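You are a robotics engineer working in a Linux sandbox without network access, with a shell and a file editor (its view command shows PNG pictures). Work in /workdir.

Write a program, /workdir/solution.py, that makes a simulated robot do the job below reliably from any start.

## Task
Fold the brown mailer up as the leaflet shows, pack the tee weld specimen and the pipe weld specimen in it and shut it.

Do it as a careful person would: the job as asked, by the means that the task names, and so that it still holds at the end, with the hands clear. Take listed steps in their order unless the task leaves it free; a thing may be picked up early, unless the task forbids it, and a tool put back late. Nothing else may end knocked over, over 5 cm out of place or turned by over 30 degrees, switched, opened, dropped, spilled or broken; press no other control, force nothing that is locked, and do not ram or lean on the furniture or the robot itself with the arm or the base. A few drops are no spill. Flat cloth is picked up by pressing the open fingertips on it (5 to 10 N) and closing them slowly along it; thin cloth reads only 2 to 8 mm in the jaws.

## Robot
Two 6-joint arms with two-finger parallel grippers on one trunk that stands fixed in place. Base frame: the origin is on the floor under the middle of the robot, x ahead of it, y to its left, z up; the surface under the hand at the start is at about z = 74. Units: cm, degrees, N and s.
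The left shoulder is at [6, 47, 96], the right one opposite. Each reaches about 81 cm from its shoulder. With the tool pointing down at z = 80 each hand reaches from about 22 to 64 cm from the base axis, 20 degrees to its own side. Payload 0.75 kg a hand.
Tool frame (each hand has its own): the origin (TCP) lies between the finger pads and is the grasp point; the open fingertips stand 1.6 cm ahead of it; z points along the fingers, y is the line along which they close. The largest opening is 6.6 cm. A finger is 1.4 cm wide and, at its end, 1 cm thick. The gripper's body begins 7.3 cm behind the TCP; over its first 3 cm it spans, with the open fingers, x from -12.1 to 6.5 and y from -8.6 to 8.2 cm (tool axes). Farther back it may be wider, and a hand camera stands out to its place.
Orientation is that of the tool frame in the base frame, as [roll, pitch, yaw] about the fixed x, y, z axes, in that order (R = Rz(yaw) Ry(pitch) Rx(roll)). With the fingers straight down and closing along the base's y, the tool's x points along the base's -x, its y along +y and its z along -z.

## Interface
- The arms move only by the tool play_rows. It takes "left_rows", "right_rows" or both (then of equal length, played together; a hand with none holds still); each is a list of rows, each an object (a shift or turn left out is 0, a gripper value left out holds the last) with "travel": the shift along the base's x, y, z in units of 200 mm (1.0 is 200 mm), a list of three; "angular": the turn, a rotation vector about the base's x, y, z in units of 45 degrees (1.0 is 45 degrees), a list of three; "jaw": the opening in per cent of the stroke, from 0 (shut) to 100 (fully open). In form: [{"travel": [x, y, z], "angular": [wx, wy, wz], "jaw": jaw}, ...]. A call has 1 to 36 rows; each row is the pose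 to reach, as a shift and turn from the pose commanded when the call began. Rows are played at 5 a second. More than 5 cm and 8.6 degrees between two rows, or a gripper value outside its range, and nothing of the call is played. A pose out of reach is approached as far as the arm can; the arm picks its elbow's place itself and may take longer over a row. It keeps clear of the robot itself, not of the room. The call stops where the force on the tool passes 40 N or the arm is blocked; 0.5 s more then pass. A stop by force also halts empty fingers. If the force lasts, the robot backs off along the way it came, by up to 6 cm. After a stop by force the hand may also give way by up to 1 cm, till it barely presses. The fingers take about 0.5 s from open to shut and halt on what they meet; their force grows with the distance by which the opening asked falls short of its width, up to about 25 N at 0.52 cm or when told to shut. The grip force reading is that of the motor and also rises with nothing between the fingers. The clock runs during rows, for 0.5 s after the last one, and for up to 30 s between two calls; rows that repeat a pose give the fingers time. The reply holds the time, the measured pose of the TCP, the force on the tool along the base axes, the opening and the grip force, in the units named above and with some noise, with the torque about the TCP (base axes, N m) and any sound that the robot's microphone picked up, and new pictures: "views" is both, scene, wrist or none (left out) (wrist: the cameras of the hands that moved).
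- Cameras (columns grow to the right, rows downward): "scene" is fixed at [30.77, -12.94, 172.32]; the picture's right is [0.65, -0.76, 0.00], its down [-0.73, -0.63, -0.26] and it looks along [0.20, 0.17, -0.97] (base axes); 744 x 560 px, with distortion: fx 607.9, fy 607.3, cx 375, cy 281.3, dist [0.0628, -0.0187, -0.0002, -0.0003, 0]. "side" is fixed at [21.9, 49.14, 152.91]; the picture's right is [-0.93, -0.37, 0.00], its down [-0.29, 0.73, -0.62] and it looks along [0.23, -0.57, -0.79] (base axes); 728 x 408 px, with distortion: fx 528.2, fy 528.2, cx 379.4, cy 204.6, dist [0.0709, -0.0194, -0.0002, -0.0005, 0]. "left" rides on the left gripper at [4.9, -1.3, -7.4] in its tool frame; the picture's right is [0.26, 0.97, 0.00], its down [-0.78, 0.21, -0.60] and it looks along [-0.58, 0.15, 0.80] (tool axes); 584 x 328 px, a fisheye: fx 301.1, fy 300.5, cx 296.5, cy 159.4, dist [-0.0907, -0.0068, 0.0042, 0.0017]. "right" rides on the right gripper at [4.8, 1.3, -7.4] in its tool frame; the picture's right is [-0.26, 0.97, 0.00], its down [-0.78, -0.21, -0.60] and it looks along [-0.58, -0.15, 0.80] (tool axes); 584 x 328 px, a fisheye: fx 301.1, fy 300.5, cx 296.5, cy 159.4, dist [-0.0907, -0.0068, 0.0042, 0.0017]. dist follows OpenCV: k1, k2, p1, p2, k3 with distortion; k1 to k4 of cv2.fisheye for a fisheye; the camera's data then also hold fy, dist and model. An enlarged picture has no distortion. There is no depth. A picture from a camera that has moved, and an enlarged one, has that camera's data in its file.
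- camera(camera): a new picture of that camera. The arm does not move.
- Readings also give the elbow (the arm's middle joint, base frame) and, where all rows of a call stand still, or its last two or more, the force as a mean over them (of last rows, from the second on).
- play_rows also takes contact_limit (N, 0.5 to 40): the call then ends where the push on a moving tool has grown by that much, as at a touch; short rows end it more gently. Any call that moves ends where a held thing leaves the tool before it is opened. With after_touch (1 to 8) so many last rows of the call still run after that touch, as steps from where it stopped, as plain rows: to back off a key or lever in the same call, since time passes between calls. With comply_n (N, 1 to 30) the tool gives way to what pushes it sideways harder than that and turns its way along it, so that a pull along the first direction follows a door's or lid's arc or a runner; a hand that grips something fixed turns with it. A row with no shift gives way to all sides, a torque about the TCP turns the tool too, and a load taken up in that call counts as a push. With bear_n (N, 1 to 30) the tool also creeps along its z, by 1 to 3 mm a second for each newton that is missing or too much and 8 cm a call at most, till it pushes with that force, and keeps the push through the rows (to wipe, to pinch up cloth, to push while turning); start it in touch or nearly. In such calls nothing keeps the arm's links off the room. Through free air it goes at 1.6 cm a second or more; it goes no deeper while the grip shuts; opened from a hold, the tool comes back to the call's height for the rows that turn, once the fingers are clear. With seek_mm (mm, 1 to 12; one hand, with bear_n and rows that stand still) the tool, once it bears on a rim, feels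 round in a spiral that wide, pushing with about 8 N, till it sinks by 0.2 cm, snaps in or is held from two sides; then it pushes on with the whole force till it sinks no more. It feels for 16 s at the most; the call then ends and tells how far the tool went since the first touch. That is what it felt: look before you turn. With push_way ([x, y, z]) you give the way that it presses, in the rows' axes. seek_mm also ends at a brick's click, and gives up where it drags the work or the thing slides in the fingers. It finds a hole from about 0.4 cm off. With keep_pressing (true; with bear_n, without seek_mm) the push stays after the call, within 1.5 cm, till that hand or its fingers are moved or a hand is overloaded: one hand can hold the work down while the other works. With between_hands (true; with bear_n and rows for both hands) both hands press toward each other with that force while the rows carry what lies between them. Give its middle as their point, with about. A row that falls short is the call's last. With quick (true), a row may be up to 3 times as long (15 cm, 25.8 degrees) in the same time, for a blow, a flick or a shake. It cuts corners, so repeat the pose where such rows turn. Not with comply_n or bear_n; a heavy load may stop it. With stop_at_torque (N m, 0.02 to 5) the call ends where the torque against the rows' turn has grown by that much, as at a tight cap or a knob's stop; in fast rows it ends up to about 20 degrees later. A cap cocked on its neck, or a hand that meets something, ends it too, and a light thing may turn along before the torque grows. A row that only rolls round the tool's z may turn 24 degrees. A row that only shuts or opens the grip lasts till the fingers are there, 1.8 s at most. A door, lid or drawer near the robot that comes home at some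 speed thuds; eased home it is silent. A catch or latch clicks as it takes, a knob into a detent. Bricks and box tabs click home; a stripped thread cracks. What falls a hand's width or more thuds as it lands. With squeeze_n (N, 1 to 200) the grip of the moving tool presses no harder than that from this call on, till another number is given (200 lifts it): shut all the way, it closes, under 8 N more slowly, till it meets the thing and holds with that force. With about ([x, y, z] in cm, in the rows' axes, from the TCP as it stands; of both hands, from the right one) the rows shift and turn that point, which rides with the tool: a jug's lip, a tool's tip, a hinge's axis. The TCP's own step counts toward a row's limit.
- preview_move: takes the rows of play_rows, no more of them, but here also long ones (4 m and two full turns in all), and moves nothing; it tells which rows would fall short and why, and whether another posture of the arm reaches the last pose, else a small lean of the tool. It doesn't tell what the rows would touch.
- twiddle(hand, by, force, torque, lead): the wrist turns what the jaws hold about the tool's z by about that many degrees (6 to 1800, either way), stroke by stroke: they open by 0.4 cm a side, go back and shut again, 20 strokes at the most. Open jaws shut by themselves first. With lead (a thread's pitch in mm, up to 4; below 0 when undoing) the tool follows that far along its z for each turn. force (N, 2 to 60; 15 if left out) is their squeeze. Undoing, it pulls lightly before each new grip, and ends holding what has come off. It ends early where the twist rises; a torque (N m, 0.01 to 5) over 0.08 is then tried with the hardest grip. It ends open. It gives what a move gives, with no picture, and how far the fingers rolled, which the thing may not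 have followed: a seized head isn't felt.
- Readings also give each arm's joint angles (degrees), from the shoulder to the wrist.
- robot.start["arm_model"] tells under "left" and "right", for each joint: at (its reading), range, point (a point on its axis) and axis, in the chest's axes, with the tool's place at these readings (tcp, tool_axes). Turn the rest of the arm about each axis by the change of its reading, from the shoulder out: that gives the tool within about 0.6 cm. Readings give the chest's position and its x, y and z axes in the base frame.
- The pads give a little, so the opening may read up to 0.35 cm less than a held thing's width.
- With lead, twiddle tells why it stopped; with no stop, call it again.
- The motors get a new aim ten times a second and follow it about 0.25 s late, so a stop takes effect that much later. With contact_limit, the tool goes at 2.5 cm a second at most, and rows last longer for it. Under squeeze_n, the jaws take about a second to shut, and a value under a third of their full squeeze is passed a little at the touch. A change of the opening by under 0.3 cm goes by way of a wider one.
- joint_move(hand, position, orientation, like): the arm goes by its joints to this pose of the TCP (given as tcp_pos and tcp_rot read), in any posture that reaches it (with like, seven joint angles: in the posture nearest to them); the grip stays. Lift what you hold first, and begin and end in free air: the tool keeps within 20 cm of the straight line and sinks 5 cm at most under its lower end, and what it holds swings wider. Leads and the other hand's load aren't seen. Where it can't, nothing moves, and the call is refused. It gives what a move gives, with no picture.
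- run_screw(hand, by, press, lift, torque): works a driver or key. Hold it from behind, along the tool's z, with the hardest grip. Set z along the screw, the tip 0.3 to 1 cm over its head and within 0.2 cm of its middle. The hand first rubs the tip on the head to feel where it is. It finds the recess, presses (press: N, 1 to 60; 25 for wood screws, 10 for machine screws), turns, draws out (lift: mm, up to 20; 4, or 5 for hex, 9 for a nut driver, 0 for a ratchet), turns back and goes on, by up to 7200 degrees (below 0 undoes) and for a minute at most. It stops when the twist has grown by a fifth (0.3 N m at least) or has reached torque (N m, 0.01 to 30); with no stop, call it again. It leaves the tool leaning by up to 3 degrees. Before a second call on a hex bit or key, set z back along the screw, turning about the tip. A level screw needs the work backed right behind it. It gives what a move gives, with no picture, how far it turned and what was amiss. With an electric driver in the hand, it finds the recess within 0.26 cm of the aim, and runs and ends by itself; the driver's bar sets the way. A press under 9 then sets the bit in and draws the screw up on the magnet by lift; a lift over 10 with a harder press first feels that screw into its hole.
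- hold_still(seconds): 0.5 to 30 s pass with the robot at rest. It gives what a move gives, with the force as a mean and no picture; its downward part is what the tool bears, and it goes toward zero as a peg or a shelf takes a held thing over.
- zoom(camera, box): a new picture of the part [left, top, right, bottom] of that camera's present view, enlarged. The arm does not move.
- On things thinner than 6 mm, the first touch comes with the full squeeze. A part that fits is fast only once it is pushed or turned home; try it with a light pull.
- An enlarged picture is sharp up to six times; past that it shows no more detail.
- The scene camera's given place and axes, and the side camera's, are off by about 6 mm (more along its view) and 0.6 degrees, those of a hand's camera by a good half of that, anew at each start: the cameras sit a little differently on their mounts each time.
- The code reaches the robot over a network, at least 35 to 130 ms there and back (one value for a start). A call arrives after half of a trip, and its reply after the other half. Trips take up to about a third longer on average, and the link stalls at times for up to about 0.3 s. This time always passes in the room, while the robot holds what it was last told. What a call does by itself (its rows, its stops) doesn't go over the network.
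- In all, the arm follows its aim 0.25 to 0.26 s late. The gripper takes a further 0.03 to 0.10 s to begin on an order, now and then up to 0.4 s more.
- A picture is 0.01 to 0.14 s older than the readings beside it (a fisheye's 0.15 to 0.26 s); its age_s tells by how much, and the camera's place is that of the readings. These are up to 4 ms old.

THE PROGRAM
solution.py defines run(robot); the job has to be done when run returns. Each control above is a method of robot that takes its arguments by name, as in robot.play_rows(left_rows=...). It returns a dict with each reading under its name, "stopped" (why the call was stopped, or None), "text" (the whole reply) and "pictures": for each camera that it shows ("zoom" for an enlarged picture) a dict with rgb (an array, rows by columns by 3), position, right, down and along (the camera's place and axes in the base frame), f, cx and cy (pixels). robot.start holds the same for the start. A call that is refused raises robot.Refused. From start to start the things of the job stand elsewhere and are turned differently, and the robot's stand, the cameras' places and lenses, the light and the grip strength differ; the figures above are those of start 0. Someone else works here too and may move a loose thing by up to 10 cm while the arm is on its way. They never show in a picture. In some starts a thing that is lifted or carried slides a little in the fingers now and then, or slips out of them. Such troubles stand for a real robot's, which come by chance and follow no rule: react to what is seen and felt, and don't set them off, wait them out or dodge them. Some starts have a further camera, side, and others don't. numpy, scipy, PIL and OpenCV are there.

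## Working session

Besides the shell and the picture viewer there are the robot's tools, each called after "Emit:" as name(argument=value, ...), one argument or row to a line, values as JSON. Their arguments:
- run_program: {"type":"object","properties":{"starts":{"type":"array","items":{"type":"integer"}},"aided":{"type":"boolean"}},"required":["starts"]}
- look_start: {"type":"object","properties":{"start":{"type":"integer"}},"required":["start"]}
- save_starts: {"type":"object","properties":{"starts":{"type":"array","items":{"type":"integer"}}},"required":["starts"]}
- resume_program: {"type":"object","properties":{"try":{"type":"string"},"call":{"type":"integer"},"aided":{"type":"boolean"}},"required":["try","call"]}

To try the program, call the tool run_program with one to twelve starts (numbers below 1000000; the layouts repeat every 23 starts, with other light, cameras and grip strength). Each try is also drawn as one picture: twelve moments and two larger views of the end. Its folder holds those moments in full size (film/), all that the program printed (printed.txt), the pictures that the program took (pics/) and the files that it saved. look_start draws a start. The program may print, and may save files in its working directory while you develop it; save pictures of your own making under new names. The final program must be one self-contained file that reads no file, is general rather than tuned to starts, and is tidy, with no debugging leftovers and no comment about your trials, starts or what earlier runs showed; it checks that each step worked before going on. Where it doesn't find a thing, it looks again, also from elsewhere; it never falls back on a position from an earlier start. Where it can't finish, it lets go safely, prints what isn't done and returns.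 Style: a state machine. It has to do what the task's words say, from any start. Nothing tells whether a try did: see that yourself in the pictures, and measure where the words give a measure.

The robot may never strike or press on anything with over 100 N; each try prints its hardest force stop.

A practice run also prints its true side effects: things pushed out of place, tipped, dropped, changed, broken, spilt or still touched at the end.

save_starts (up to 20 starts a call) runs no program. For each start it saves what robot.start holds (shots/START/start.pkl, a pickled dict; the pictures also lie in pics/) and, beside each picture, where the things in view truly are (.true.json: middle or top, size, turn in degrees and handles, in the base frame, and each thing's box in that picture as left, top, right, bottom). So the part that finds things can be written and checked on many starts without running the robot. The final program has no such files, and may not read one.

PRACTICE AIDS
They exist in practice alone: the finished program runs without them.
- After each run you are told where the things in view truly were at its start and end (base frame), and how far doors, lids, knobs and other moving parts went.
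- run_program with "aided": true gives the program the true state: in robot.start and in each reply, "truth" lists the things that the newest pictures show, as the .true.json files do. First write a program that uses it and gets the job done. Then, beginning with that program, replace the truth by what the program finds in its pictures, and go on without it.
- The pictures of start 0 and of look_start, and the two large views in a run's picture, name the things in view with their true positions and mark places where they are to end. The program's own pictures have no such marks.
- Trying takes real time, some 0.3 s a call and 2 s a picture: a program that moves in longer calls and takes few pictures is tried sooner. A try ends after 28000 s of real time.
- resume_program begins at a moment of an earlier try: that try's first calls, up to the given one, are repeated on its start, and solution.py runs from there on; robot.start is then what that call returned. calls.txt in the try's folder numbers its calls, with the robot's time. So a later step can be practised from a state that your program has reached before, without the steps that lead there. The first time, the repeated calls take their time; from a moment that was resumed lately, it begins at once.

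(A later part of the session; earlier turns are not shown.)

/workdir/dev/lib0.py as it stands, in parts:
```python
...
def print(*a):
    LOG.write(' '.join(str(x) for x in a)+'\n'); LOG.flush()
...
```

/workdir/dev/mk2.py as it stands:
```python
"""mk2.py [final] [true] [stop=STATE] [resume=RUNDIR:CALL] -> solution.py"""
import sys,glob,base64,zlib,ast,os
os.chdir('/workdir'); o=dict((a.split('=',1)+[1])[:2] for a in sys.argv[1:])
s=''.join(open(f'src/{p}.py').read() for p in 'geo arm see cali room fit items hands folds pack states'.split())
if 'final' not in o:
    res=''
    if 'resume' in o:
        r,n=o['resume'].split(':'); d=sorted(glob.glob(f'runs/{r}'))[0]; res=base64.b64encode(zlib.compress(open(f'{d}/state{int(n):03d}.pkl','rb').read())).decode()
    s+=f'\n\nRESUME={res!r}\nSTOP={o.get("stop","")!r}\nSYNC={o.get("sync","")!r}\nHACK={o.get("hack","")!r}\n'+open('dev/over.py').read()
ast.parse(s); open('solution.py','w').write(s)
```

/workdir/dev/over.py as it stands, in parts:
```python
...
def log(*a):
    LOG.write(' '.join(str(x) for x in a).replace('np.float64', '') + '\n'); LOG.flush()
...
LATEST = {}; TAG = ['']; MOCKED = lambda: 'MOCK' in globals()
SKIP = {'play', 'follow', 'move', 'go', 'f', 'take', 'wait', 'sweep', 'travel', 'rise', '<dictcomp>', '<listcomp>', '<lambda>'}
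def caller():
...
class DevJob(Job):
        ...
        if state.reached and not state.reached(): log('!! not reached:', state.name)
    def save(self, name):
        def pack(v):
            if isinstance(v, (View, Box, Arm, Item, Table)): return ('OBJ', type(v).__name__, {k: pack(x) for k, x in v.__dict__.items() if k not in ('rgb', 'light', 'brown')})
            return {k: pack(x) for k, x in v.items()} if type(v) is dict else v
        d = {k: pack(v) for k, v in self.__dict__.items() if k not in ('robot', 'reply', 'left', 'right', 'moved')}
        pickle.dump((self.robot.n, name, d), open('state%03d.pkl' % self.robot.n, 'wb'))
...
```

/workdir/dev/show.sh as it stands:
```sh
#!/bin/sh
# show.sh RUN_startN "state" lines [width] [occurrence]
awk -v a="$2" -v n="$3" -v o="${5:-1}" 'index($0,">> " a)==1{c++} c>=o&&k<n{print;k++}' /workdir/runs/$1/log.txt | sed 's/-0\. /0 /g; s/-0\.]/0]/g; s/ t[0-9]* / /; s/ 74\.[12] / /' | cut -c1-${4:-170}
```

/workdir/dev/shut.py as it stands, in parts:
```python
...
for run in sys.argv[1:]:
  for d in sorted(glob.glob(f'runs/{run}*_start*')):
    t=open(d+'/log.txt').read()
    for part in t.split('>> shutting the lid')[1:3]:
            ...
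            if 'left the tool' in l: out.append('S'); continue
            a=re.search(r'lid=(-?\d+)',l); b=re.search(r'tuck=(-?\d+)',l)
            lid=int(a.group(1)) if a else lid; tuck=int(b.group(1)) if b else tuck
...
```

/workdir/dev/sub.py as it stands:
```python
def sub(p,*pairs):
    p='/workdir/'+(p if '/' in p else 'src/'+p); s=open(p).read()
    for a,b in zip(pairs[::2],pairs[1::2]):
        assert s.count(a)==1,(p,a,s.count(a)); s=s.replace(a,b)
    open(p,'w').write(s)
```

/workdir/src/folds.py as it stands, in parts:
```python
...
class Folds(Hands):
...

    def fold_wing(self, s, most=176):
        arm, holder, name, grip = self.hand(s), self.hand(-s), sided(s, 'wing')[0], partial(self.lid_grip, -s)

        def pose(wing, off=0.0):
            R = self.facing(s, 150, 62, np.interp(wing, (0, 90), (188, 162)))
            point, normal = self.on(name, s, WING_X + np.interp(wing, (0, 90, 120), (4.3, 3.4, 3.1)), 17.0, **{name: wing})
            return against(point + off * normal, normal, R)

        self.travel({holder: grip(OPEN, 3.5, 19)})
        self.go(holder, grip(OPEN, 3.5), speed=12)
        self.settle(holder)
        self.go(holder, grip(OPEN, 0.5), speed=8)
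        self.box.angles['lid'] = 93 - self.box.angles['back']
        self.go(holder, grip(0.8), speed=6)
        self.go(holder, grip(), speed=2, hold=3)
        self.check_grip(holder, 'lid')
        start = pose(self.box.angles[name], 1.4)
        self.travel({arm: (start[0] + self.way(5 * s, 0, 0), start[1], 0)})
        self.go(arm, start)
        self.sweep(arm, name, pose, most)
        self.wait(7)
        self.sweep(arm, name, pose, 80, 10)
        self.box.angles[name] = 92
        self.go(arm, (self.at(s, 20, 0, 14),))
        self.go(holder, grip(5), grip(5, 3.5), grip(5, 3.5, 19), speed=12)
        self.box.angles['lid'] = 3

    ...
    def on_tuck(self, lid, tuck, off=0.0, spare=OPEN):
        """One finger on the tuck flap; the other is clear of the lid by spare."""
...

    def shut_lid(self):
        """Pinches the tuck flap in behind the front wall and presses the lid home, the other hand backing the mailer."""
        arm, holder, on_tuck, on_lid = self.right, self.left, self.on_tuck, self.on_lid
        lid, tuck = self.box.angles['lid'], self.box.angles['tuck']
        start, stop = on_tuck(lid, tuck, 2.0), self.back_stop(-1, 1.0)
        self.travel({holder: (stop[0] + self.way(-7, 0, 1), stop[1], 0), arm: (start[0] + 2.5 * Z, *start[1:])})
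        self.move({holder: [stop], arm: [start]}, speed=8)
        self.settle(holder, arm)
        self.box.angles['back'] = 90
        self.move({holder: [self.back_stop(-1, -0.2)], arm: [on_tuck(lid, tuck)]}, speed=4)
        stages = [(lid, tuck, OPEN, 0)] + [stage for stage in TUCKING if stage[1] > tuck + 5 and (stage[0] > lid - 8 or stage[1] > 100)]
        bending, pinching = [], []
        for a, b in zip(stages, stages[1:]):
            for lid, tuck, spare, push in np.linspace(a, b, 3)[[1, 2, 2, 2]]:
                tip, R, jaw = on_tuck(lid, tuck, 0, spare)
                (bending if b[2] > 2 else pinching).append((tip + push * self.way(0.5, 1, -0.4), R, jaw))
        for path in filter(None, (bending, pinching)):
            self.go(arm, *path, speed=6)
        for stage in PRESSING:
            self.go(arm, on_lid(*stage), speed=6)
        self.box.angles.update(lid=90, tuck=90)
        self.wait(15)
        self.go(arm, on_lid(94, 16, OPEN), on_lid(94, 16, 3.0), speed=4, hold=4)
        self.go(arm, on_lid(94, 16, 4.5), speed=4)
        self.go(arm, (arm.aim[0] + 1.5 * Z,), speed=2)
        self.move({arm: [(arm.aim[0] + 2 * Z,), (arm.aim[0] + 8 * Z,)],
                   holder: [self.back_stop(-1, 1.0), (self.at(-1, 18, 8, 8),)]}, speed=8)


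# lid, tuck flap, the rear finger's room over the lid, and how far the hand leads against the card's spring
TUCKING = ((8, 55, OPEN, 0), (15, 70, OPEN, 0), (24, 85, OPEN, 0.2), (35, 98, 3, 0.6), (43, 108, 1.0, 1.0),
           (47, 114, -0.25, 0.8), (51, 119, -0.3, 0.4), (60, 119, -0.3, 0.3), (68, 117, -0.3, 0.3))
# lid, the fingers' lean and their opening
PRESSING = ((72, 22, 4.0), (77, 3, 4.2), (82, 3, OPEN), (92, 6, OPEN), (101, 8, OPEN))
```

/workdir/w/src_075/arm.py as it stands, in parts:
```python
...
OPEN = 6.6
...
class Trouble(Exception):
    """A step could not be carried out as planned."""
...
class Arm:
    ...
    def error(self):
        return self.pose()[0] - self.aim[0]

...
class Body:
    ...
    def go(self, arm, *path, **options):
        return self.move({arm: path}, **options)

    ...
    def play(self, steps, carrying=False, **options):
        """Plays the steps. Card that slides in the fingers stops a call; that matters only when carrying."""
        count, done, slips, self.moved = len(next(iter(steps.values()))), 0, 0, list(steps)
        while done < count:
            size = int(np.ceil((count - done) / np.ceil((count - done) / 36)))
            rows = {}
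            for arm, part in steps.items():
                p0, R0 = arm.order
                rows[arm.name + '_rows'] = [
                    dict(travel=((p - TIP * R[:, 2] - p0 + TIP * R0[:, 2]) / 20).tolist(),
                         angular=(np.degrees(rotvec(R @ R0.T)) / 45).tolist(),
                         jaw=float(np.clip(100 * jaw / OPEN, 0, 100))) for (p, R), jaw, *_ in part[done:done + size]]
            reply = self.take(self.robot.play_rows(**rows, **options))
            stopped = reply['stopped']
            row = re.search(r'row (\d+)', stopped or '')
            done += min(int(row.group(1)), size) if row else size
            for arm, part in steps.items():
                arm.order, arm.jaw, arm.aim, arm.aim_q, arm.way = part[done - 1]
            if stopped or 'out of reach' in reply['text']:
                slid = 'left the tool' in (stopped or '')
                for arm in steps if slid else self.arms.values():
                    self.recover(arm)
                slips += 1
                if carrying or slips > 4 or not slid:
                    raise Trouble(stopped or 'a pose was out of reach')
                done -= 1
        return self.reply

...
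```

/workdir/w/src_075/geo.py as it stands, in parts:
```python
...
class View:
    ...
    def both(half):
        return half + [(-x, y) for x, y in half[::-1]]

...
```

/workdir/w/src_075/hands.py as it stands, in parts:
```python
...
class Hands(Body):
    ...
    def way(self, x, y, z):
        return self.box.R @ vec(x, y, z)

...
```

```bash
cd /workdir && sed -n 1,224p src/geo.py | sed -n 60,224p
```

```text
    return (a + 180.0) % 360.0 - 180.0


def span(a, b, step=8):
    """Even steps from a to b, without a itself."""
    return np.linspace(a, b, 1 + max(1, int(np.ceil(abs(b - a) / step))))[1:]


class View:
    """A picture with its camera; the pose (position, axes) may be corrected."""

    def __init__(self, picture):
        self.rgb = picture['rgb']
        self.h, self.w = self.rgb.shape[:2]
        self.position = vec(*picture['position'])
        axes = np.array([picture['right'], picture['down'], picture['along']], float).T
        u, _, vt = np.linalg.svd(axes)
        self.axes = u @ vt
        self.f = vec(picture['f'], picture.get('fy') or picture['f'])
        self.c = vec(picture['cx'], picture['cy'])
        self.fisheye = picture.get('model') == 'fisheye'
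        self.dist = picture.get('dist')

    def pixels(self, d):
        """Pixels of points given in the camera's axes."""
        k = self.dist
        if self.fisheye:
            r = np.maximum(np.hypot(d[..., 0], d[..., 1]), 1e-9)
            t = np.minimum(np.arctan2(r, d[..., 2]), 1.7)
            t2 = t * t
            s = t * (1 + t2 * (k[0] + t2 * (k[1] + t2 * (k[2] + t2 * k[3])))) / r
        else:
            s = 1 / np.maximum(d[..., 2], 0.5)
            if k is not None:
                r2 = np.minimum((d[..., 0] ** 2 + d[..., 1] ** 2) * s * s, 1.5)
                s = s * (1 + r2 * (k[0] + r2 * (k[1] + r2 * k[4])))
        return self.c + self.f * d[..., :2] * s[..., None]

    def project(self, points):
        return self.pixels((np.asarray(points, float) - self.position) @ self.axes)

    def rays(self, pixels):
        """Unit directions, in the base frame, of the rays through pixels."""
        m = (np.asarray(pixels, float) - self.c) / self.f
        rd = np.maximum(np.linalg.norm(m, axis=-1), 1e-9)
        k, r = self.dist, rd
        for _ in range(8 if k is not None else 0):
            r2 = r * r
            last = r2 * (k[2] + r2 * k[3]) if self.fisheye else r2 * k[4]
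            r = rd / (1 + r2 * (k[0] + r2 * (k[1] + last)))
        t = r if self.fisheye else np.arctan(r)
        d = np.concatenate([m * (np.sin(t) / rd)[..., None], np.cos(t)[..., None]], -1)
        return d @ self.axes.T

    def on_plane(self, pixels, z):
        d = self.rays(pixels)
        return self.position + d * ((z - self.position[2]) / np.minimum(d[..., 2], -1e-3))[..., None]

    def inside(self, pixels, margin=0):
        return ((pixels[..., 0] >= margin) & (pixels[..., 0] <= self.w - 1 - margin)
                & (pixels[..., 1] >= margin) & (pixels[..., 1] <= self.h - 1 - margin))


def sample(image, pixels):
    p = np.asarray(pixels, np.float32)
    flat = p.reshape(-1, p.shape[-2], 2) if p.ndim > 2 else p[None]
    out = cv2.remap(image, flat[..., 0], flat[..., 1], cv2.INTER_LINEAR, borderMode=cv2.BORDER_REPLICATE)
    return out.reshape(p.shape[:-1] + image.shape[2:])


# ---------------------------------------------------------------- the mailer's blank
# Box frame: origin on the table under the floor's middle, x along the floor's long side, y toward the lid.

CARD = 0.3
HALF_X, HALF_Y, WALL = 9.34, 5.14, 5.9
EAR_X, WING_X, WING = 9.0, 8.21, 4.94
SIDES = (('R', 1), ('L', -1))


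def sided(s, *names):
    return [name + ('R' if s > 0 else 'L') for name in names]


def make_panels():
    """name -> (parent, hinge point, hinge axis, outline); a positive angle folds up and inward."""
    def both(half):
        return half + [(-x, y) for x, y in half[::-1]]

    def arc(cx, cy, r, a0, a1, n):
        return [(cx + r * cosd(a), cy + r * sind(a)) for a in np.linspace(a0, a1, n)]

    panels = {
        'floor': (None, (0, 5.14), -X, both([(9.34, -5.14), (9.34, 5.14)])),
        'front': ('floor', (0, -5.14), -X, [(-9.0, -5.14), (-9.0, -11.0)] + arc(0, -11.0, 1.1, 180, 0, 5)
                  + [(9.0, -11.0), (9.0, -5.14)]),
        'back': ('floor', (0, 5.14), X, both([(9.0, 5.14), (9.0, 11.04)])),
        'lid': ('back', (0, 11.04), X, both([(8.21, 11.04), (8.21, 21.0)])),
        'tuck': ('lid', (0, 21.0), X, both([(7.74, 21.0)] + arc(5.54, 23.97, 2.2, 0, 90, 4))),
    }
    ear = [(9.0, 5.47), (13.3, 5.47), (13.72, 5.9), (13.72, 9.22), (11.25, 10.66), (9.0, 10.83)]
    wing = [(8.21, 11.33), (9.05, 11.43), (9.87, 11.78), (10.5, 12.2), (11.6, 13.25), (12.42, 14.3),
            (13.15, 15.52), (13.15, 18.48), (8.21, 20.33)]
    inner = [(15.89, -4.83), (21.6, -4.53), (21.6, -1.0), (21.9, -0.75), (21.9, 0.75), (21.6, 1.0),
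             (21.6, 4.53), (15.89, 4.83)]
    for name, s in SIDES:
        def side(parent, x, outline, flip=1):
            return parent, (s * x, 0), -s * Y, [(s * a, flip * b) for a, b in outline][::s * flip]
        panels['fear' + name] = side('front', 9.0, ear, -1)
        panels['bear' + name] = side('back', 9.0, ear)
        panels['wing' + name] = side('lid', 8.21, wing)
        panels['outer' + name] = side('floor', 9.34, [(9.34, -5.28), (15.23, -5.28), (15.23, 5.28), (9.34, 5.28)])
        panels['top' + name] = side('outer' + name, 15.23, [(15.23, -4.87), (15.89, -4.87), (15.89, 4.87), (15.23, 4.87)])
        panels['inner' + name] = side('top' + name, 15.89, inner)
    return panels


PANELS = make_panels()
NAMES = list(PANELS)
MID = CARD / 2


def placements(angles):
    """name -> (R, t) that take a panel's flat coordinates to the box frame. The floor may be tipped on its back edge."""
    out = {}
    for name, (parent, point, axis, _) in PANELS.items():
        Rp, tp = out[parent] if parent else (EYE, MID * Z)
        R = rot(axis, angles.get(name, 0.0))
        p = vec(*point, 0)
        out[name] = (Rp @ R, tp + Rp @ (p - R @ p))
    return out


def edge_points(outline, spacing):
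    """Points along an outline with their outward normals."""
    points, normals = [], []
    poly = np.array(outline, float)
    for a, b in zip(poly, np.roll(poly, -1, 0)):
        length = np.linalg.norm(b - a)
        n = max(1, int(round(length / spacing)))
        d = (b - a) / length
        for f in (np.arange(n) + 0.5) / n:
            points.append([*(a + (b - a) * f), 0])
            normals.append([d[1], -d[0], 0])
    return np.array(points), np.array(normals)


def within(outline, points):
    """Which of the plane's points lie inside an outline."""
    a = np.array(outline, float)
    b = np.roll(a, -1, 0)
    x, y = points[:, :1], points[:, 1:2]
    crosses = (a[:, 1] > y) != (b[:, 1] > y)
    at = a[:, 0] + (y - a[:, 1]) * (b[:, 0] - a[:, 0]) / np.where(b[:, 1] == a[:, 1], 1e-9, b[:, 1] - a[:, 1])
    return (crosses & (x < at)).sum(1) % 2 == 1


def flat_rim(spacing):
    """The flat blank's outer edge: points and normals."""
    parts = [edge_points(p[3], spacing) for p in PANELS.values()]
    points, normals = (np.concatenate(a) for a in zip(*parts))
    free = np.ones(len(points), bool)
    for panel in PANELS.values():
        for d in (0.1, 0.5, 0.9):
            free &= ~within(panel[3], points + d * normals)
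    return points[free], normals[free]
```

```bash
cd /workdir
python3 - <<'E'
exec(open('dev/sub.py').read())
sub('folds.py', '''    def shut_lid(self):
        """Pinches the tuck flap in behind the front wall and presses the lid home, the other hand backing the mailer."""
''', '''    def lead_tuck(self, stages):
        """Goes through stages in one call, so that the pinch never eases; the card is given time at each."""
        path = []
        for a, b in zip(stages, stages[1:]):
            for lid, tuck, spare, push in np.linspace(a, b, 3)[[1, 2, 2, 2]]:
                tip, R, jaw = self.on_tuck(lid, tuck, 0, spare)
                path.append((tip + push * self.way(0.5, 1, -0.4), R, jaw))
        self.go(self.right, *path, speed=6)

    def pinch_in(self):
        """Pinches the tuck flap toward the lid and lowers both. If the flap lands on the front wall, it is pinched harder."""
        for stages in PINCHING:
            self.lead_tuck(stages)
            if self.right.error()[2] < 1.1:
                return
        raise Trouble('the tuck flap does not go in behind the front wall')

    def shut_lid(self):
        """Tucks the flap in behind the front wall and presses the lid home, the other hand backing the mailer."""
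''', '''        stages = [(lid, tuck, OPEN, 0)] + [stage for stage in TUCKING if stage[1] > tuck + 5 and (stage[0] > lid - 8 or stage[1] > 100)]
        bending, pinching = [], []
        for a, b in zip(stages, stages[1:]):
            for lid, tuck, spare, push in np.linspace(a, b, 3)[[1, 2, 2, 2]]:
                tip, R, jaw = on_tuck(lid, tuck, 0, spare)
                (bending if b[2] > 2 else pinching).append((tip + push * self.way(0.5, 1, -0.4), R, jaw))
        for path in filter(None, (bending, pinching)):
            self.go(arm, *path, speed=6)
''', '''        ahead = [stage for stage in BENDING[:-1] if stage[0] > lid - 8 and stage[1] > tuck + 5]
        self.lead_tuck([(lid, tuck, OPEN, 0), *ahead, BENDING[-1]])
        self.pinch_in()
''', '''TUCKING = ((8, 55, OPEN, 0), (15, 70, OPEN, 0), (24, 85, OPEN, 0.2), (35, 98, 3, 0.6), (43, 108, 1.0, 1.0),
           (47, 114, -0.25, 0.8), (51, 119, -0.3, 0.4), (60, 119, -0.3, 0.3), (68, 117, -0.3, 0.3))
''', '''BENDING = ((8, 55, OPEN, 0), (15, 70, OPEN, 0), (24, 85, OPEN, 0.2), (35, 98, 3, 0.6))
PINCHING = ((BENDING[-1], (43, 108, 1.0, 1.0), (47, 114, -0.4, 0.8), (51, 119, -0.6, 0.4), (60, 119, -0.6, 0.3), (68, 117, -0.6, 0.3)),
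            ((60, 119, -0.6, 0.3), (48, 119, -0.6, 0.6), (50, 119, -1.2, 0.4), (60, 119, -1.2, 0.3), (68, 117, -1.2, 0.3)),
            ((60, 119, -1.2, 0.3), (48, 119, -1.2, 0.6), (50, 119, -1.7, 0.4), (60, 119, -1.7, 0.3), (68, 117, -1.7, 0.3)))
''')
E
sed -i "s/SKIP = {'play',/SKIP = {'lead_tuck', 'play',/" dev/over.py
python3 dev/mk2.py resume=075_start139:486 && echo ok
```

```text
ok
```

Emit:
resume_program(
  try="075_start139",
  call=486,
  aided=true,
)

```text
start 139: the program ran to its end; ended at 1192 s after 25 calls; force stops 0; side effects: none; picture: runs/077_start139/film.png
truly, at the start (base frame, cm): brown mailer middle [26.6, -9.1, 74.1], turned -60.0 degrees; tee weld specimen middle [42.5, -25.8, 74.8], turned -11.0 degrees; brown mailer inside top [26.9, -8.9, 74.3], turned -60.0 degrees; pipe weld specimen middle [40.9, 13.0, 74.8], turned -51.0 degrees; brown mailer left lid wing middle [35.2, 8.0, 74.1], turned to 0.0 degrees (shut 90.0, open 0.0); brown mailer left back ear middle [27.8, 4.7, 74.1], turned to 0.0 degrees (shut 90.0, open 0.0); brown mailer lid middle [40.4, -1.0, 74.1], turned to -0.0 degrees (shut 90.0, open 0.0); brown mailer back wall middle [33.6, -5.0, 74.1], turned to -0.0 degrees (shut 90.0, open 0.0); brown mailer tuck flap middle [46.9, 2.9, 74.1], turned to -0.0 degrees (shut 90.0, open 0.0); brown mailer left outer wall middle [20.4, 1.6, 74.1], turned to -0.0 degrees (shut 90.0, open 0.0); brown mailer left wall top middle [18.7, 4.4, 74.1], turned to -0.0 degrees (shut 90.0, open 0.0); brown mailer right inner wall middle [36.0, -25.3, 74.1], turned to -0.0 degrees (shut 90.0, open 0.0); brown mailer right lid wing middle [45.7, -9.9, 74.1], turned to 0.0 degrees (shut 90.0, open 0.0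); brown mailer left inner wall middle [17.1, 7.2, 74.1], turned to -0.0 degrees (shut 90.0, open 0.0); brown mailer right wall top middle [34.4, -22.5, 74.1], turned to -0.0 degrees (shut 90.0, open 0.0); brown mailer right back ear middle [39.1, -14.7, 74.1], turned to 0.0 degrees (shut 90.0, open 0.0)
truly, at the end (base frame, cm): brown mailer middle [37.6, 0.8, 74.1], turned -88.0 degrees; pipe weld specimen middle [37.0, 4.4, 75.1], turned 146.0 degrees; brown mailer left wall top middle [37.3, 9.8, 80.1], turned to 83.9 degrees (shut 90.0, open 0.0); brown mailer right wall top middle [38.0, -8.2, 80.1], turned to 83.4 degrees (shut 90.0, open 0.0); brown mailer left outer wall middle [37.2, 10.1, 77.1], turned to 89.6 degrees (shut 90.0, open 0.0); brown mailer left inner wall middle [37.3, 9.4, 77.3], turned to 95.3 degrees (shut 90.0, open 0.0); brown mailer left lid wing middle [37.4, 8.6, 77.7], turned to 99.7 degrees (shut 90.0, open 0.0); brown mailer right outer wall middle [38.0, -8.6, 77.1], turned to 89.6 degrees (shut 90.0, open 0.0); brown mailer right inner wall middle [37.9, -7.9, 77.3], turned to 95.9 degrees (shut 90.0, open 0.0); brown mailer right lid wing middle [38.0, -7.0, 77.7], turned to 101.9 degrees (shut 90.0, open 0.0); brown mailer lid middle [37.7, 0.8, 79.8], turned to 91.6 degrees (shut 90.0, open 0.0); brown mailer front wall middle [32.4, 0.6, 77.1], turned to 89.3 degrees (shut 90.0, open 0.0); brown mailer tuck flap middle [32.7, 0.6, 77.0], turned to 88.0 degrees (shut 90.0, open 0.0); brown mailer back wall middle [42.7, 1.0, 77.1], turned to 91.1 degrees (shut 90.0, open 0.0); mailer leaflet middle [68.9, -8.7, 87.3], turned -87.0 degrees
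truly, parts that move: brown mailer left lid wing turns from 90 (shut) to 0 (open) degrees: 0 at the start, 0 to 99.9 on the way, 99.7 at the end; brown mailer left back ear turns from 90 (shut) to 0 (open) degrees: 0 at the start, 0 to 0 on the way, 0 at the end; brown mailer lid turns from 90 (shut) to 0 (open) degrees: -0 at the start, -0 to 91.6 on the way, 91.6 at the end; brown mailer back wall turns from 90 (shut) to 0 (open) degrees: -0 at the start, -0 to 91.3 on the way, 91.1 at the end; brown mailer tuck flap turns from 90 (shut) to 0 (open) degrees: -0 at the start, -0 to 102.9 on the way, 88 at the end; brown mailer left outer wall turns from 90 (shut) to 0 (open) degrees: -0 at the start, -0 to 89.6 on the way, 89.6 at the end; brown mailer left wall top turns from 90 (shut) to 0 (open) degrees: -0 at the start, -0 to 83.9 on the way, 83.9 at the end; brown mailer right inner wall turns from 90 (shut) to 0 (open) degrees: -0 at the start, -0 to 95.9 on the way, 95.9 at the end
```

```bash
cd /workdir && dev/show.sh 077_start139 "shutting the lid" 30 210
```

```text
>> shutting the lid #486 t0
  shut_lid.travel #487 l[-14.5 7.1 5.2] e[-0.2 -0.1 0] g0.0 r[-4. 3.5 23.6] e[0 -0.1 0.2] g0.0 | box(37.2 0.1 -91 0) tee(36.1 -3.0 75.1 -91 0) pipe(36.9 3.7 75.1 143 0) wingR=102 wingL=100 topR=83 topL=84 fearL
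  shut_lid #488 l[-7.3 7. 4.2] e[0. -0.3 -0.1] g0.0 r[-4.1 3.5 20.8] e[-0.1 -0.1 0] g0.0 |
  shut_lid #492 l[-7.4 6.2 4.3] e[-0.1 0.2 0.1] g0.0 F20 r[-4. 2.5 19.2] e[0. 0.2 0] g0.0 F18 |
  shut_lid #493 r[-4. 0.4 13.4] e[-0.3 -0.2 0.4] g6.2 | tuck=103 lid=29
  pinch_in #494 r[-4.3 -3.1 7.4] e[-0.5 -0.7 0.1] g2.9 | box(37.8 0.3 -89 0) tee(36.7 -2.8 75.1 -90 0) pipe(37.4 3.9 75.1 144 0) lid=72
  shut_lid #495 r[-4.1 -3. 7.7] e[-0.1 0.1 0.2] g4.0 | tuck=101
  shut_lid #496 r[-4.1 -3.2 8.] e[-0.1 0.3 0.4] g4.1 |
  shut_lid #497 r[-4.1 -4.4 7.5] e[-0.1 0.5 0.5] g6.6 | box(37.3 0.3 -87 0) tee(36.4 -2.9 75.1 -87 0) pipe(36.8 3.9 75.1 146 0) tuck=99 lid=75
  shut_lid #498 r[-4. -4.6 5.8] e[0 0.3 0.1] g6.6 | tuck=90 lid=89
  shut_lid #499 r[-4.3 -4.5 5.3] e[-0.3 0.3 0.9] g6.6 | tuck=88 lid=91
  shut_lid #501 r[-4.3 -3.6 5.4] e[-0.3 -0.5 0.1] g3.0 | box(37.6 0.8 -88 0) tee(36.7 -2.5 75.1 -89 0) pipe(37.1 4.4 75.1 146 0) front=89
  shut_lid #502 r[-4. -3.6 5.2] e[0 0.2 0.1] g4.5 |
  shut_lid #503 r[-4.2 -3.8 6.7] e[-0.2 0. 0.1] g4.5 |
  shut_lid #504 r[-4. -3.8 14.6] e[0. 0 0] g4.5 l[-18. 8.3 8.] e[0 0.3 0.] g0.0 |
  look.travel #505 r[22.2 -4.1 19.] e[0.1 -0.2 0.] g6.5 l[-21.7 -5.1 19.3] e[0.1 0 0.3] g6.6 |
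LOOK #509 q[0.79] (37.8 0.9 -88) lid=91 tuck=89 | err bearR+90 bearL+90
== DONE {'lid': 91.6, 'tuck': 88.0, 'front': 89.3, 'back': 91.1}
```

```bash
cd /workdir && cat > dev/wings.py <<'E'
"""wings.py RUN...: wing angles before shutting, their maxima, and the tuck sequence"""
import sys,glob,re
for run in sys.argv[1:]:
  for d in sorted(glob.glob(f'runs/{run}*_start*')):
    t=open(d+'/log.txt').read()
    if '>> shutting the lid' not in t: continue
    a,b=t.split('>> shutting the lid')[:2]
    a='\n'.join(l for l in a.split('\n') if not l.startswith('LOOK'))
    w={k:[int(x) for x in re.findall(k+r'=(-?\d+)',a)] for k in ('wingR','wingL','tuck','lid')}
    b='\n'.join(l for l in b.split('LOOK')[0].split('\n'))
    tk=[int(x) for x in re.findall(r'tuck=(-?\d+)',b)]
    print(d[5:].replace('_start',' '),'wings',w['wingR'][-1],w['wingL'][-1],'max',max(w['wingR']),max(w['wingL']),'tuck',w['tuck'][-1],'lid',w['lid'][-1],'-> max',max(tk),'S'*b.count('left the tool'), re.findall(r'wing[RL]=\d+',b)[:8])
E
python3 dev/wings.py 065 066 069 075
```

```text
065 100 wings 94 93 max 156 156 tuck 47 lid 1 -> max 132 SS []
065 102 wings 98 102 max 164 172 tuck 46 lid 2 -> max 116 S []
065 103 wings 100 85 max 167 166 tuck 47 lid 2 -> max 115  ['wingL=88']
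065 104 wings 102 87 max 170 166 tuck 48 lid 1 -> max 116  ['wingL=89']
065 105 wings 87 97 max 157 163 tuck 46 lid 2 -> max 124  ['wingR=89']
065 107 wings 92 99 max 155 166 tuck 48 lid 2 -> max 116 S []
065 110 wings 102 84 max 172 164 tuck 47 lid 1 -> max 116  ['wingL=88']
065 114 wings 93 102 max 156 172 tuck 48 lid 2 -> max 116  []
065 92 wings 102 101 max 172 169 tuck 47 lid 1 -> max 116 SS []
065 93 wings 95 102 max 160 171 tuck 48 lid 1 -> max 116 SS []
065 96 wings 90 89 max 151 172 tuck 48 lid 2 -> max 140 S []
066 117 wings 94 90 max 155 166 tuck 47 lid 2 -> max 135  []
066 118 wings 101 84 max 170 165 tuck 47 lid 2 -> max 116  ['wingL=88']
066 120 wings 87 100 max 169 169 tuck 46 lid 1 -> max 116 S ['wingR=89']
066 122 wings 94 87 max 158 165 tuck 48 lid 2 -> max 123  ['wingL=89']
066 124 wings 93 99 max 155 165 tuck 48 lid 2 -> max 116 SS []
066 129 wings 94 100 max 158 167 tuck 47 lid 1 -> max 116 SS []
066 131 wings 100 87 max 169 162 tuck 47 lid 1 -> max 116  ['wingL=89']
066 132 wings 100 96 max 167 162 tuck 48 lid 1 -> max 116  []
066 135 wings 98 98 max 165 164 tuck 48 lid 1 -> max 124 SS ['wingR=95', 'wingL=95']
066 136 wings 94 102 max 157 172 tuck 48 lid 1 -> max 116  []
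069 137 wings 93 85 max 156 169 tuck 48 lid 1 -> max 124 S ['wingL=88']
069 138 wings 95 87 max 158 165 tuck 46 lid 2 -> max 126 S ['wingL=89']
069 140 wings 98 98 max 165 164 tuck 47 lid 2 -> max 116  ['wingR=94', 'wingL=94']
069 141 wings 91 88 max 153 162 tuck 47 lid 1 -> max 130  []
069 142 wings 94 99 max 158 166 tuck 48 lid 2 -> max 116 S []
069 144 wings 94 88 max 156 166 tuck 48 lid 2 -> max 126  []
069 145 wings 94 98 max 158 165 tuck 48 lid 1 -> max 128  []
069 146 wings 94 98 max 158 165 tuck 47 lid 1 -> max 116 S []
069 147 wings 98 86 max 165 159 tuck 47 lid 2 -> max 124 S ['wingR=95', 'wingL=88']
069 148 wings 97 100 max 162 168 tuck 49 lid 1 -> max 116  []
075 139 wings 102 99 max 171 166 tuck 49 lid 1 -> max 116 SS []
075 143 wings 92 102 max 153 172 tuck 48 lid 2 -> max 116  []
075 202 wings 100 98 max 169 164 tuck 48 lid 1 -> max 116 SS []
075 204 wings 99 101 max 167 168 tuck 47 lid 2 -> max 115  []
075 209 wings 93 96 max 155 161 tuck 49 lid 1 -> max 129  []
075 215 wings 101 99 max 169 166 tuck 47 lid 1 -> max 116 SSS []
075 231 wings 93 101 max 156 170 tuck 49 lid 1 -> max 115  []
075 232 wings 93 98 max 156 165 tuck 46 lid 1 -> max 116 S []
075 249 wings 89 102 max 155 172 tuck 49 lid 2 -> max 113 SS []
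075 29 wings 94 102 max 157 171 tuck 48 lid 2 -> max 115 S []
075 4 wings 90 91 max 152 172 tuck 48 lid 2 -> max 127 S []
075 6 wings 85 102 max 156 171 tuck 48 lid 2 -> max 116 SS ['wingR=88']
```

```bash
cd /workdir
python3 - <<'E'
exec(open('dev/sub.py').read())
sub('folds.py', '''    def pinch_in(self):
        """Pinches the tuck flap toward the lid and lowers both. If the flap lands on the front wall, it is pinched harder."""
        for stages in PINCHING:
            self.lead_tuck(stages)
            if self.right.error()[2] < 1.1:
                return
        raise Trouble('the tuck flap does not go in behind the front wall')

''', '', '''        self.pinch_in()
''', '''        self.lead_tuck([BENDING[-1], *PINCHING])
        if arm.error()[2] > 1.1:
            raise Trouble('the tuck flap has landed on the front wall')
''', '''PINCHING = ((BENDING[-1], (43, 108, 1.0, 1.0), (47, 114, -0.4, 0.8), (51, 119, -0.6, 0.4), (60, 119, -0.6, 0.3), (68, 117, -0.6, 0.3)),
            ((60, 119, -0.6, 0.3), (48, 119, -0.6, 0.6), (50, 119, -1.2, 0.4), (60, 119, -1.2, 0.3), (68, 117, -1.2, 0.3)),
            ((60, 119, -1.2, 0.3), (48, 119, -1.2, 0.6), (50, 119, -1.7, 0.4), (60, 119, -1.7, 0.3), (68, 117, -1.7, 0.3)))
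''', '''PINCHING = ((43, 108, 1.0, 1.0), (47, 114, -0.2, 0.8), (51, 119, -0.2, 0.4), (60, 119, -0.2, 0.3), (68, 117, -0.25, 0.3))
''', 'def fold_wing(self, s, most=176):', 'def fold_wing(self, s, most=170):')
sub('dev/over.py', '''    def save(self, name):''', '''    def lead_tuck(self, stages):
        if self.__dict__.get('weak') and stages[-1][0] > 60 and self.tries['shutting the lid'] < 2:
            stages = [(a, min(b, 100), max(c, 0), d) for a, b, c, d in stages]
        super().lead_tuck(stages)
    def save(self, name):''')
E
python3 dev/mk2.py resume=075_start139:486 "hack=job.weak=1" && echo ok
```

```text
ok
```

Emit:
resume_program(
  try="075_start139",
  call=486,
  aided=true,
)

```text
start 139: the program ran to its end; ended at 1191 s after 25 calls; force stops 0; side effects: none; picture: runs/078_start139/film.png
truly, at the start (base frame, cm): brown mailer middle [26.6, -9.1, 74.1], turned -60.0 degrees; tee weld specimen middle [42.5, -25.8, 74.8], turned -11.0 degrees; brown mailer inside top [26.9, -8.9, 74.3], turned -60.0 degrees; pipe weld specimen middle [40.9, 13.0, 74.8], turned -51.0 degrees; brown mailer left lid wing middle [35.2, 8.0, 74.1], turned to 0.0 degrees (shut 90.0, open 0.0); brown mailer left back ear middle [27.8, 4.7, 74.1], turned to 0.0 degrees (shut 90.0, open 0.0); brown mailer lid middle [40.4, -1.0, 74.1], turned to -0.0 degrees (shut 90.0, open 0.0); brown mailer back wall middle [33.6, -5.0, 74.1], turned to -0.0 degrees (shut 90.0, open 0.0); brown mailer tuck flap middle [46.9, 2.9, 74.1], turned to -0.0 degrees (shut 90.0, open 0.0); brown mailer left outer wall middle [20.4, 1.6, 74.1], turned to -0.0 degrees (shut 90.0, open 0.0); brown mailer left wall top middle [18.7, 4.4, 74.1], turned to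 -0.0 degrees (shut 90.0, open 0.0); brown mailer right inner wall middle [36.0, -25.3, 74.1], turned to -0.0 degrees (shut 90.0, open 0.0); brown mailer right lid wing middle [45.7, -9.9, 74.1], turned to 0.0 degrees (shut 90.0, open 0.0); brown mailer left inner wall middle [17.1, 7.2, 74.1], turned to -0.0 degrees (shut 90.0, open 0.0); brown mailer right wall top middle [34.4, -22.5, 74.1], turned to -0.0 degrees (shut 90.0, open 0.0); brown mailer right back ear middle [39.1, -14.7, 74.1], turned to 0.0 degrees (shut 90.0, open 0.0)
truly, at the end (base frame, cm): brown mailer middle [37.4, 0.6, 74.1], turned -90.0 degrees; pipe weld specimen middle [37.3, 4.2, 75.1], turned 144.0 degrees; brown mailer left wall top middle [37.3, 9.7, 80.1], turned to 83.9 degrees (shut 90.0, open 0.0); brown mailer right wall top middle [37.5, -8.4, 80.1], turned to 83.4 degrees (shut 90.0, open 0.0); brown mailer left outer wall middle [37.3, 10.0, 77.1], turned to 89.6 degrees (shut 90.0, open 0.0); brown mailer left inner wall middle [37.3, 9.3, 77.3], turned to 95.4 degrees (shut 90.0, open 0.0); brown mailer left lid wing middle [37.5, 8.5, 77.7], turned to 99.7 degrees (shut 90.0, open 0.0); brown mailer right outer wall middle [37.5, -8.7, 77.1], turned to 89.6 degrees (shut 90.0, open 0.0); brown mailer right inner wall middle [37.5, -8.0, 77.3], turned to 95.9 degrees (shut 90.0, open 0.0); brown mailer right lid wing middle [37.6, -7.1, 77.7], turned to 102.0 degrees (shut 90.0, open 0.0); brown mailer lid middle [37.4, 0.6, 79.8], turned to 91.4 degrees (shut 90.0, open 0.0); brown mailer front wall middle [32.2, 0.6, 77.1], turned to 89.2 degrees (shut 90.0, open 0.0); brown mailer tuck flap middle [32.5, 0.6, 77.0], turned to 88.2 degrees (shut 90.0, open 0.0); brown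 mailer back wall middle [42.5, 0.7, 77.1], turned to 91.2 degrees (shut 90.0, open 0.0); mailer leaflet middle [68.9, -8.7, 87.3], turned -87.0 degrees
truly, parts that move: brown mailer left lid wing turns from 90 (shut) to 0 (open) degrees: 0 at the start, 0 to 99.9 on the way, 99.7 at the end; brown mailer left back ear turns from 90 (shut) to 0 (open) degrees: 0 at the start, 0 to 0 on the way, 0 at the end; brown mailer lid turns from 90 (shut) to 0 (open) degrees: -0 at the start, -0 to 91.4 on the way, 91.4 at the end; brown mailer back wall turns from 90 (shut) to 0 (open) degrees: -0 at the start, -0 to 91.3 on the way, 91.2 at the end; brown mailer tuck flap turns from 90 (shut) to 0 (open) degrees: -0 at the start, -0 to 105.1 on the way, 88.2 at the end; brown mailer left outer wall turns from 90 (shut) to 0 (open) degrees: -0 at the start, -0 to 89.6 on the way, 89.6 at the end; brown mailer left wall top turns from 90 (shut) to 0 (open) degrees: -0 at the start, -0 to 83.9 on the way, 83.9 at the end; brown mailer right inner wall turns from 90 (shut) to 0 (open) degrees: -0 at the start, -0 to 95.9 on the way, 95.9 at the end
```

```bash
cd /workdir && grep -v "look.travel\|shut_lid.travel" runs/078_start139/log.txt | cut -c1-190 | sed 's/tee([^)]*)//; s/pipe([^)]*)//' | head -50
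```

```text
>> shutting the lid #486 t0
  shut_lid #488 t1107 l[-7.3 6.9 4.2] e[0. -0.3 -0.1] g0.0 r[-4.1 3.5 20.8] e[-0.1 -0.1 -0.1] g0.0 |
  shut_lid #492 t1112 l[-7.5 6.2 4.4] e[-0.2 0.1 0.2] g0.0 r[-4. 2.4 19.3] e[0. 0.1 0.] g0.0 F19 |
  shut_lid #493 t1116 r[-4. 0.5 13.6] e[-0.3 -0.1 0.6] g6.2 | tuck=102 lid=27
  shut_lid #494 t1122 r[-4.3 -3. 7.6] e[-0.5 -0.7 0.2] g3.3 | box(37.6 0.3 74.1 -90 0)   tuck=105 lid=69
  shut_lid #495 t1124 r[-4.1 -2.9 7.8] e[-0.1 0.2 0.3] g4.0 | tuck=102
  shut_lid #496 t1126 r[-4.1 -3.2 8.2] e[-0.1 0.3 0.5] g4.2 |
  shut_lid #497 t1127 r[-4. -4.2 7.7] e[-0. 0.6 0.7] g6.6 | box(36.8 0.3 74.1 -87 0)   tuck=100 lid=71 front=86
  shut_lid #498 t1128 r[-4. -4.5 6.] e[-0. 0.4 0.4] g6.6 | tuck=92 lid=86
  shut_lid #499 t1129 r[-4.3 -4.4 5.4] e[-0.3 0.4 0.9] g6.6 | tuck=88 lid=91
  shut_lid #501 t1148 r[-4.3 -3.6 5.4] e[-0.3 -0.6 0.1] g3.1 | box(37.4 0.6 74.1 -90 0)   front=89
  shut_lid #502 t1149 r[-4. -3.7 5.2] e[-0. 0.1 0.1] g4.5 |
  shut_lid #503 t1151 r[-4.2 -3.7 6.9] e[-0.2 0. 0.3] g4.5 |
  shut_lid #504 t1153 r[-4. -3.8 14.6] e[-0. -0. -0.] g4.5 l[-18.1 8.2 8.2] e[-0.1 0.2 0.2] g0.0 |
LOOK #509 q[0.78] (37.5 0.7 -90) lid=92 tuck=85 | err bearR+90 bearL+90
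== DONE t1158 {'lid': 91.4, 'tuck': 88.2, 'front': 89.2, 'back': 91.2}
```

```bash
cd /workdir && sed -i 's/min(b, 100), max(c, 0), d)/min(b, 92), max(c, 0.3), d)/' dev/over.py && python3 dev/mk2.py resume=075_start139:486 "hack=job.weak=1"
```

```text
(no output)
```

Emit:
resume_program(
  try="075_start139",
  call=486,
  aided=true,
)

```text
start 139: the program ran to its end; ended at 1193 s after 26 calls; force stops 0; side effects: none; picture: runs/079_start139/film.png
truly, at the start (base frame, cm): brown mailer middle [26.6, -9.1, 74.1], turned -60.0 degrees; tee weld specimen middle [42.5, -25.8, 74.8], turned -11.0 degrees; brown mailer inside top [26.9, -8.9, 74.3], turned -60.0 degrees; pipe weld specimen middle [40.9, 13.0, 74.8], turned -51.0 degrees; brown mailer left lid wing middle [35.2, 8.0, 74.1], turned to 0.0 degrees (shut 90.0, open 0.0); brown mailer left back ear middle [27.8, 4.7, 74.1], turned to 0.0 degrees (shut 90.0, open 0.0); brown mailer lid middle [40.4, -1.0, 74.1], turned to -0.0 degrees (shut 90.0, open 0.0); brown mailer back wall middle [33.6, -5.0, 74.1], turned to -0.0 degrees (shut 90.0, open 0.0); brown mailer tuck flap middle [46.9, 2.9, 74.1], turned to -0.0 degrees (shut 90.0, open 0.0); brown mailer left outer wall middle [20.4, 1.6, 74.1], turned to -0.0 degrees (shut 90.0, open 0.0); brown mailer left wall top middle [18.7, 4.4, 74.1], turned to -0.0 degrees (shut 90.0, open 0.0); brown mailer right inner wall middle [36.0, -25.3, 74.1], turned to -0.0 degrees (shut 90.0, open 0.0); brown mailer right lid wing middle [45.7, -9.9, 74.1], turned to 0.0 degrees (shut 90.0, open 0.0); brown mailer left inner wall middle [17.1, 7.2, 74.1], turned to -0.0 degrees (shut 90.0, open 0.0); brown mailer right wall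 top middle [34.4, -22.5, 74.1], turned to -0.0 degrees (shut 90.0, open 0.0); brown mailer right back ear middle [39.1, -14.7, 74.1], turned to 0.0 degrees (shut 90.0, open 0.0)
truly, at the end (base frame, cm): brown mailer middle [37.4, 0.6, 74.1], turned -91.0 degrees; pipe weld specimen middle [37.0, 4.2, 75.1], turned 143.0 degrees; brown mailer left wall top middle [37.5, 9.6, 80.1], turned to 83.9 degrees (shut 90.0, open 0.0); brown mailer right wall top middle [37.3, -8.5, 80.1], turned to 83.4 degrees (shut 90.0, open 0.0); brown mailer left outer wall middle [37.5, 9.9, 77.1], turned to 89.6 degrees (shut 90.0, open 0.0); brown mailer left inner wall middle [37.5, 9.2, 77.3], turned to 95.3 degrees (shut 90.0, open 0.0); brown mailer left lid wing middle [37.6, 8.4, 77.7], turned to 99.7 degrees (shut 90.0, open 0.0); brown mailer right outer wall middle [37.3, -8.8, 77.1], turned to 89.6 degrees (shut 90.0, open 0.0); brown mailer right inner wall middle [37.3, -8.1, 77.3], turned to 95.9 degrees (shut 90.0, open 0.0); brown mailer right lid wing middle [37.4, -7.2, 77.7], turned to 102.0 degrees (shut 90.0, open 0.0); brown mailer lid middle [37.4, 0.6, 79.8], turned to 91.6 degrees (shut 90.0, open 0.0); brown mailer front wall middle [32.2, 0.6, 77.1], turned to 89.3 degrees (shut 90.0, open 0.0); brown mailer tuck flap middle [32.5, 0.6, 77.0], turned to 88.0 degrees (shut 90.0, open 0.0); brown mailer back wall middle [42.5, 0.5, 77.1], turned to 91.1 degrees (shut 90.0, open 0.0); mailer leaflet middle [68.9, -8.7, 87.3], turned -87.0 degrees
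truly, parts that move: brown mailer left lid wing turns from 90 (shut) to 0 (open) degrees: 0 at the start, 0 to 99.9 on the way, 99.7 at the end; brown mailer left back ear turns from 90 (shut) to 0 (open) degrees: 0 at the start, 0 to 0 on the way, 0 at the end; brown mailer lid turns from 90 (shut) to 0 (open) degrees: -0 at the start, -0 to 91.6 on the way, 91.6 at the end; brown mailer back wall turns from 90 (shut) to 0 (open) degrees: -0 at the start, -0 to 91.3 on the way, 91.1 at the end; brown mailer tuck flap turns from 90 (shut) to 0 (open) degrees: -0 at the start, -0 to 111.8 on the way, 88 at the end; brown mailer left outer wall turns from 90 (shut) to 0 (open) degrees: -0 at the start, -0 to 89.6 on the way, 89.6 at the end; brown mailer left wall top turns from 90 (shut) to 0 (open) degrees: -0 at the start, -0 to 83.9 on the way, 83.9 at the end; brown mailer right inner wall turns from 90 (shut) to 0 (open) degrees: -0 at the start, -0 to 95.9 on the way, 95.9 at the end
```

```bash
cd /workdir && grep -v "look.travel\|shut_lid.travel" runs/079_start139/log.txt | cut -c1-190 | sed 's/tee([^)]*)//; s/pipe([^)]*)//' | head -50
```

```text
>> shutting the lid #486 t0
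  shut_lid #488 t1107 l[-7.3 7. 4.1] e[0. -0.3 -0.1] g0.0 r[-4.1 3.5 20.8] e[-0.1 -0.1 -0.1] g0.0 |
  shut_lid #493 t1113 l[-7.4 6.3 4.3] e[-0.1 0.2 0.] g0.0 F19 r[-3.9 2.3 19.4] e[0.1 -0. 0.1] g0.0 |
  shut_lid #494 t1117 r[-4. 0.4 13.5] e[-0.3 -0.2 0.4] g6.2 | tuck=103 lid=27
  shut_lid #495 t1123 r[-4.3 -2.8 7.7] e[-0.4 -0.5 0.3] g3.3 |  tuck=112 lid=68
  shut_lid #496 t1125 r[-4.1 -2.9 7.9] e[-0.1 0.2 0.4] g4.1 | box(37.5 0.3 74.1 -90 0)  tuck=103
  shut_lid #497 t1127 r[-4.1 -3.3 8.1] e[-0.1 0.3 0.5] g4.2 | tuck=100 lid=71 front=85
  shut_lid #498 t1128 r[-4.1 -4.3 7.6] e[-0.1 0.5 0.6] g6.6 | box(36.9 0.3 74.1 -88 0)  
  shut_lid #499 t1129 r[-4. -4.6 6.1] e[-0. 0.3 0.4] g6.6 | tuck=93 lid=86
  shut_lid #500 t1130 r[-4.3 -4.5 5.3] e[-0.3 0.3 0.9] g6.6 |  tuck=88 lid=91
  shut_lid #502 t1149 r[-4.3 -3.6 5.4] e[-0.3 -0.6 0.1] g3.0 | box(37.4 0.6 74.1 -91 0)   front=89
  shut_lid #503 t1150 r[-4.1 -3.8 5.2] e[-0.1 -0. 0.1] g4.5 |
  shut_lid #504 t1152 r[-4. -3.9 6.6] e[-0. -0.1 -0.] g4.5 |
  shut_lid #505 t1154 r[-4. -3.8 14.6] e[-0. -0. 0.] g4.5 l[-18.1 8.2 8.] e[-0.1 0.2 -0.] g0.0 |
LOOK #510 q[0.68] (37.5 0.6 -91) lid=87 tuck=89 | err lid-5 bearR+90 bearL+90
== DONE t1159 {'lid': 91.6, 'tuck': 88.0, 'front': 89.3, 'back': 91.1}
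```

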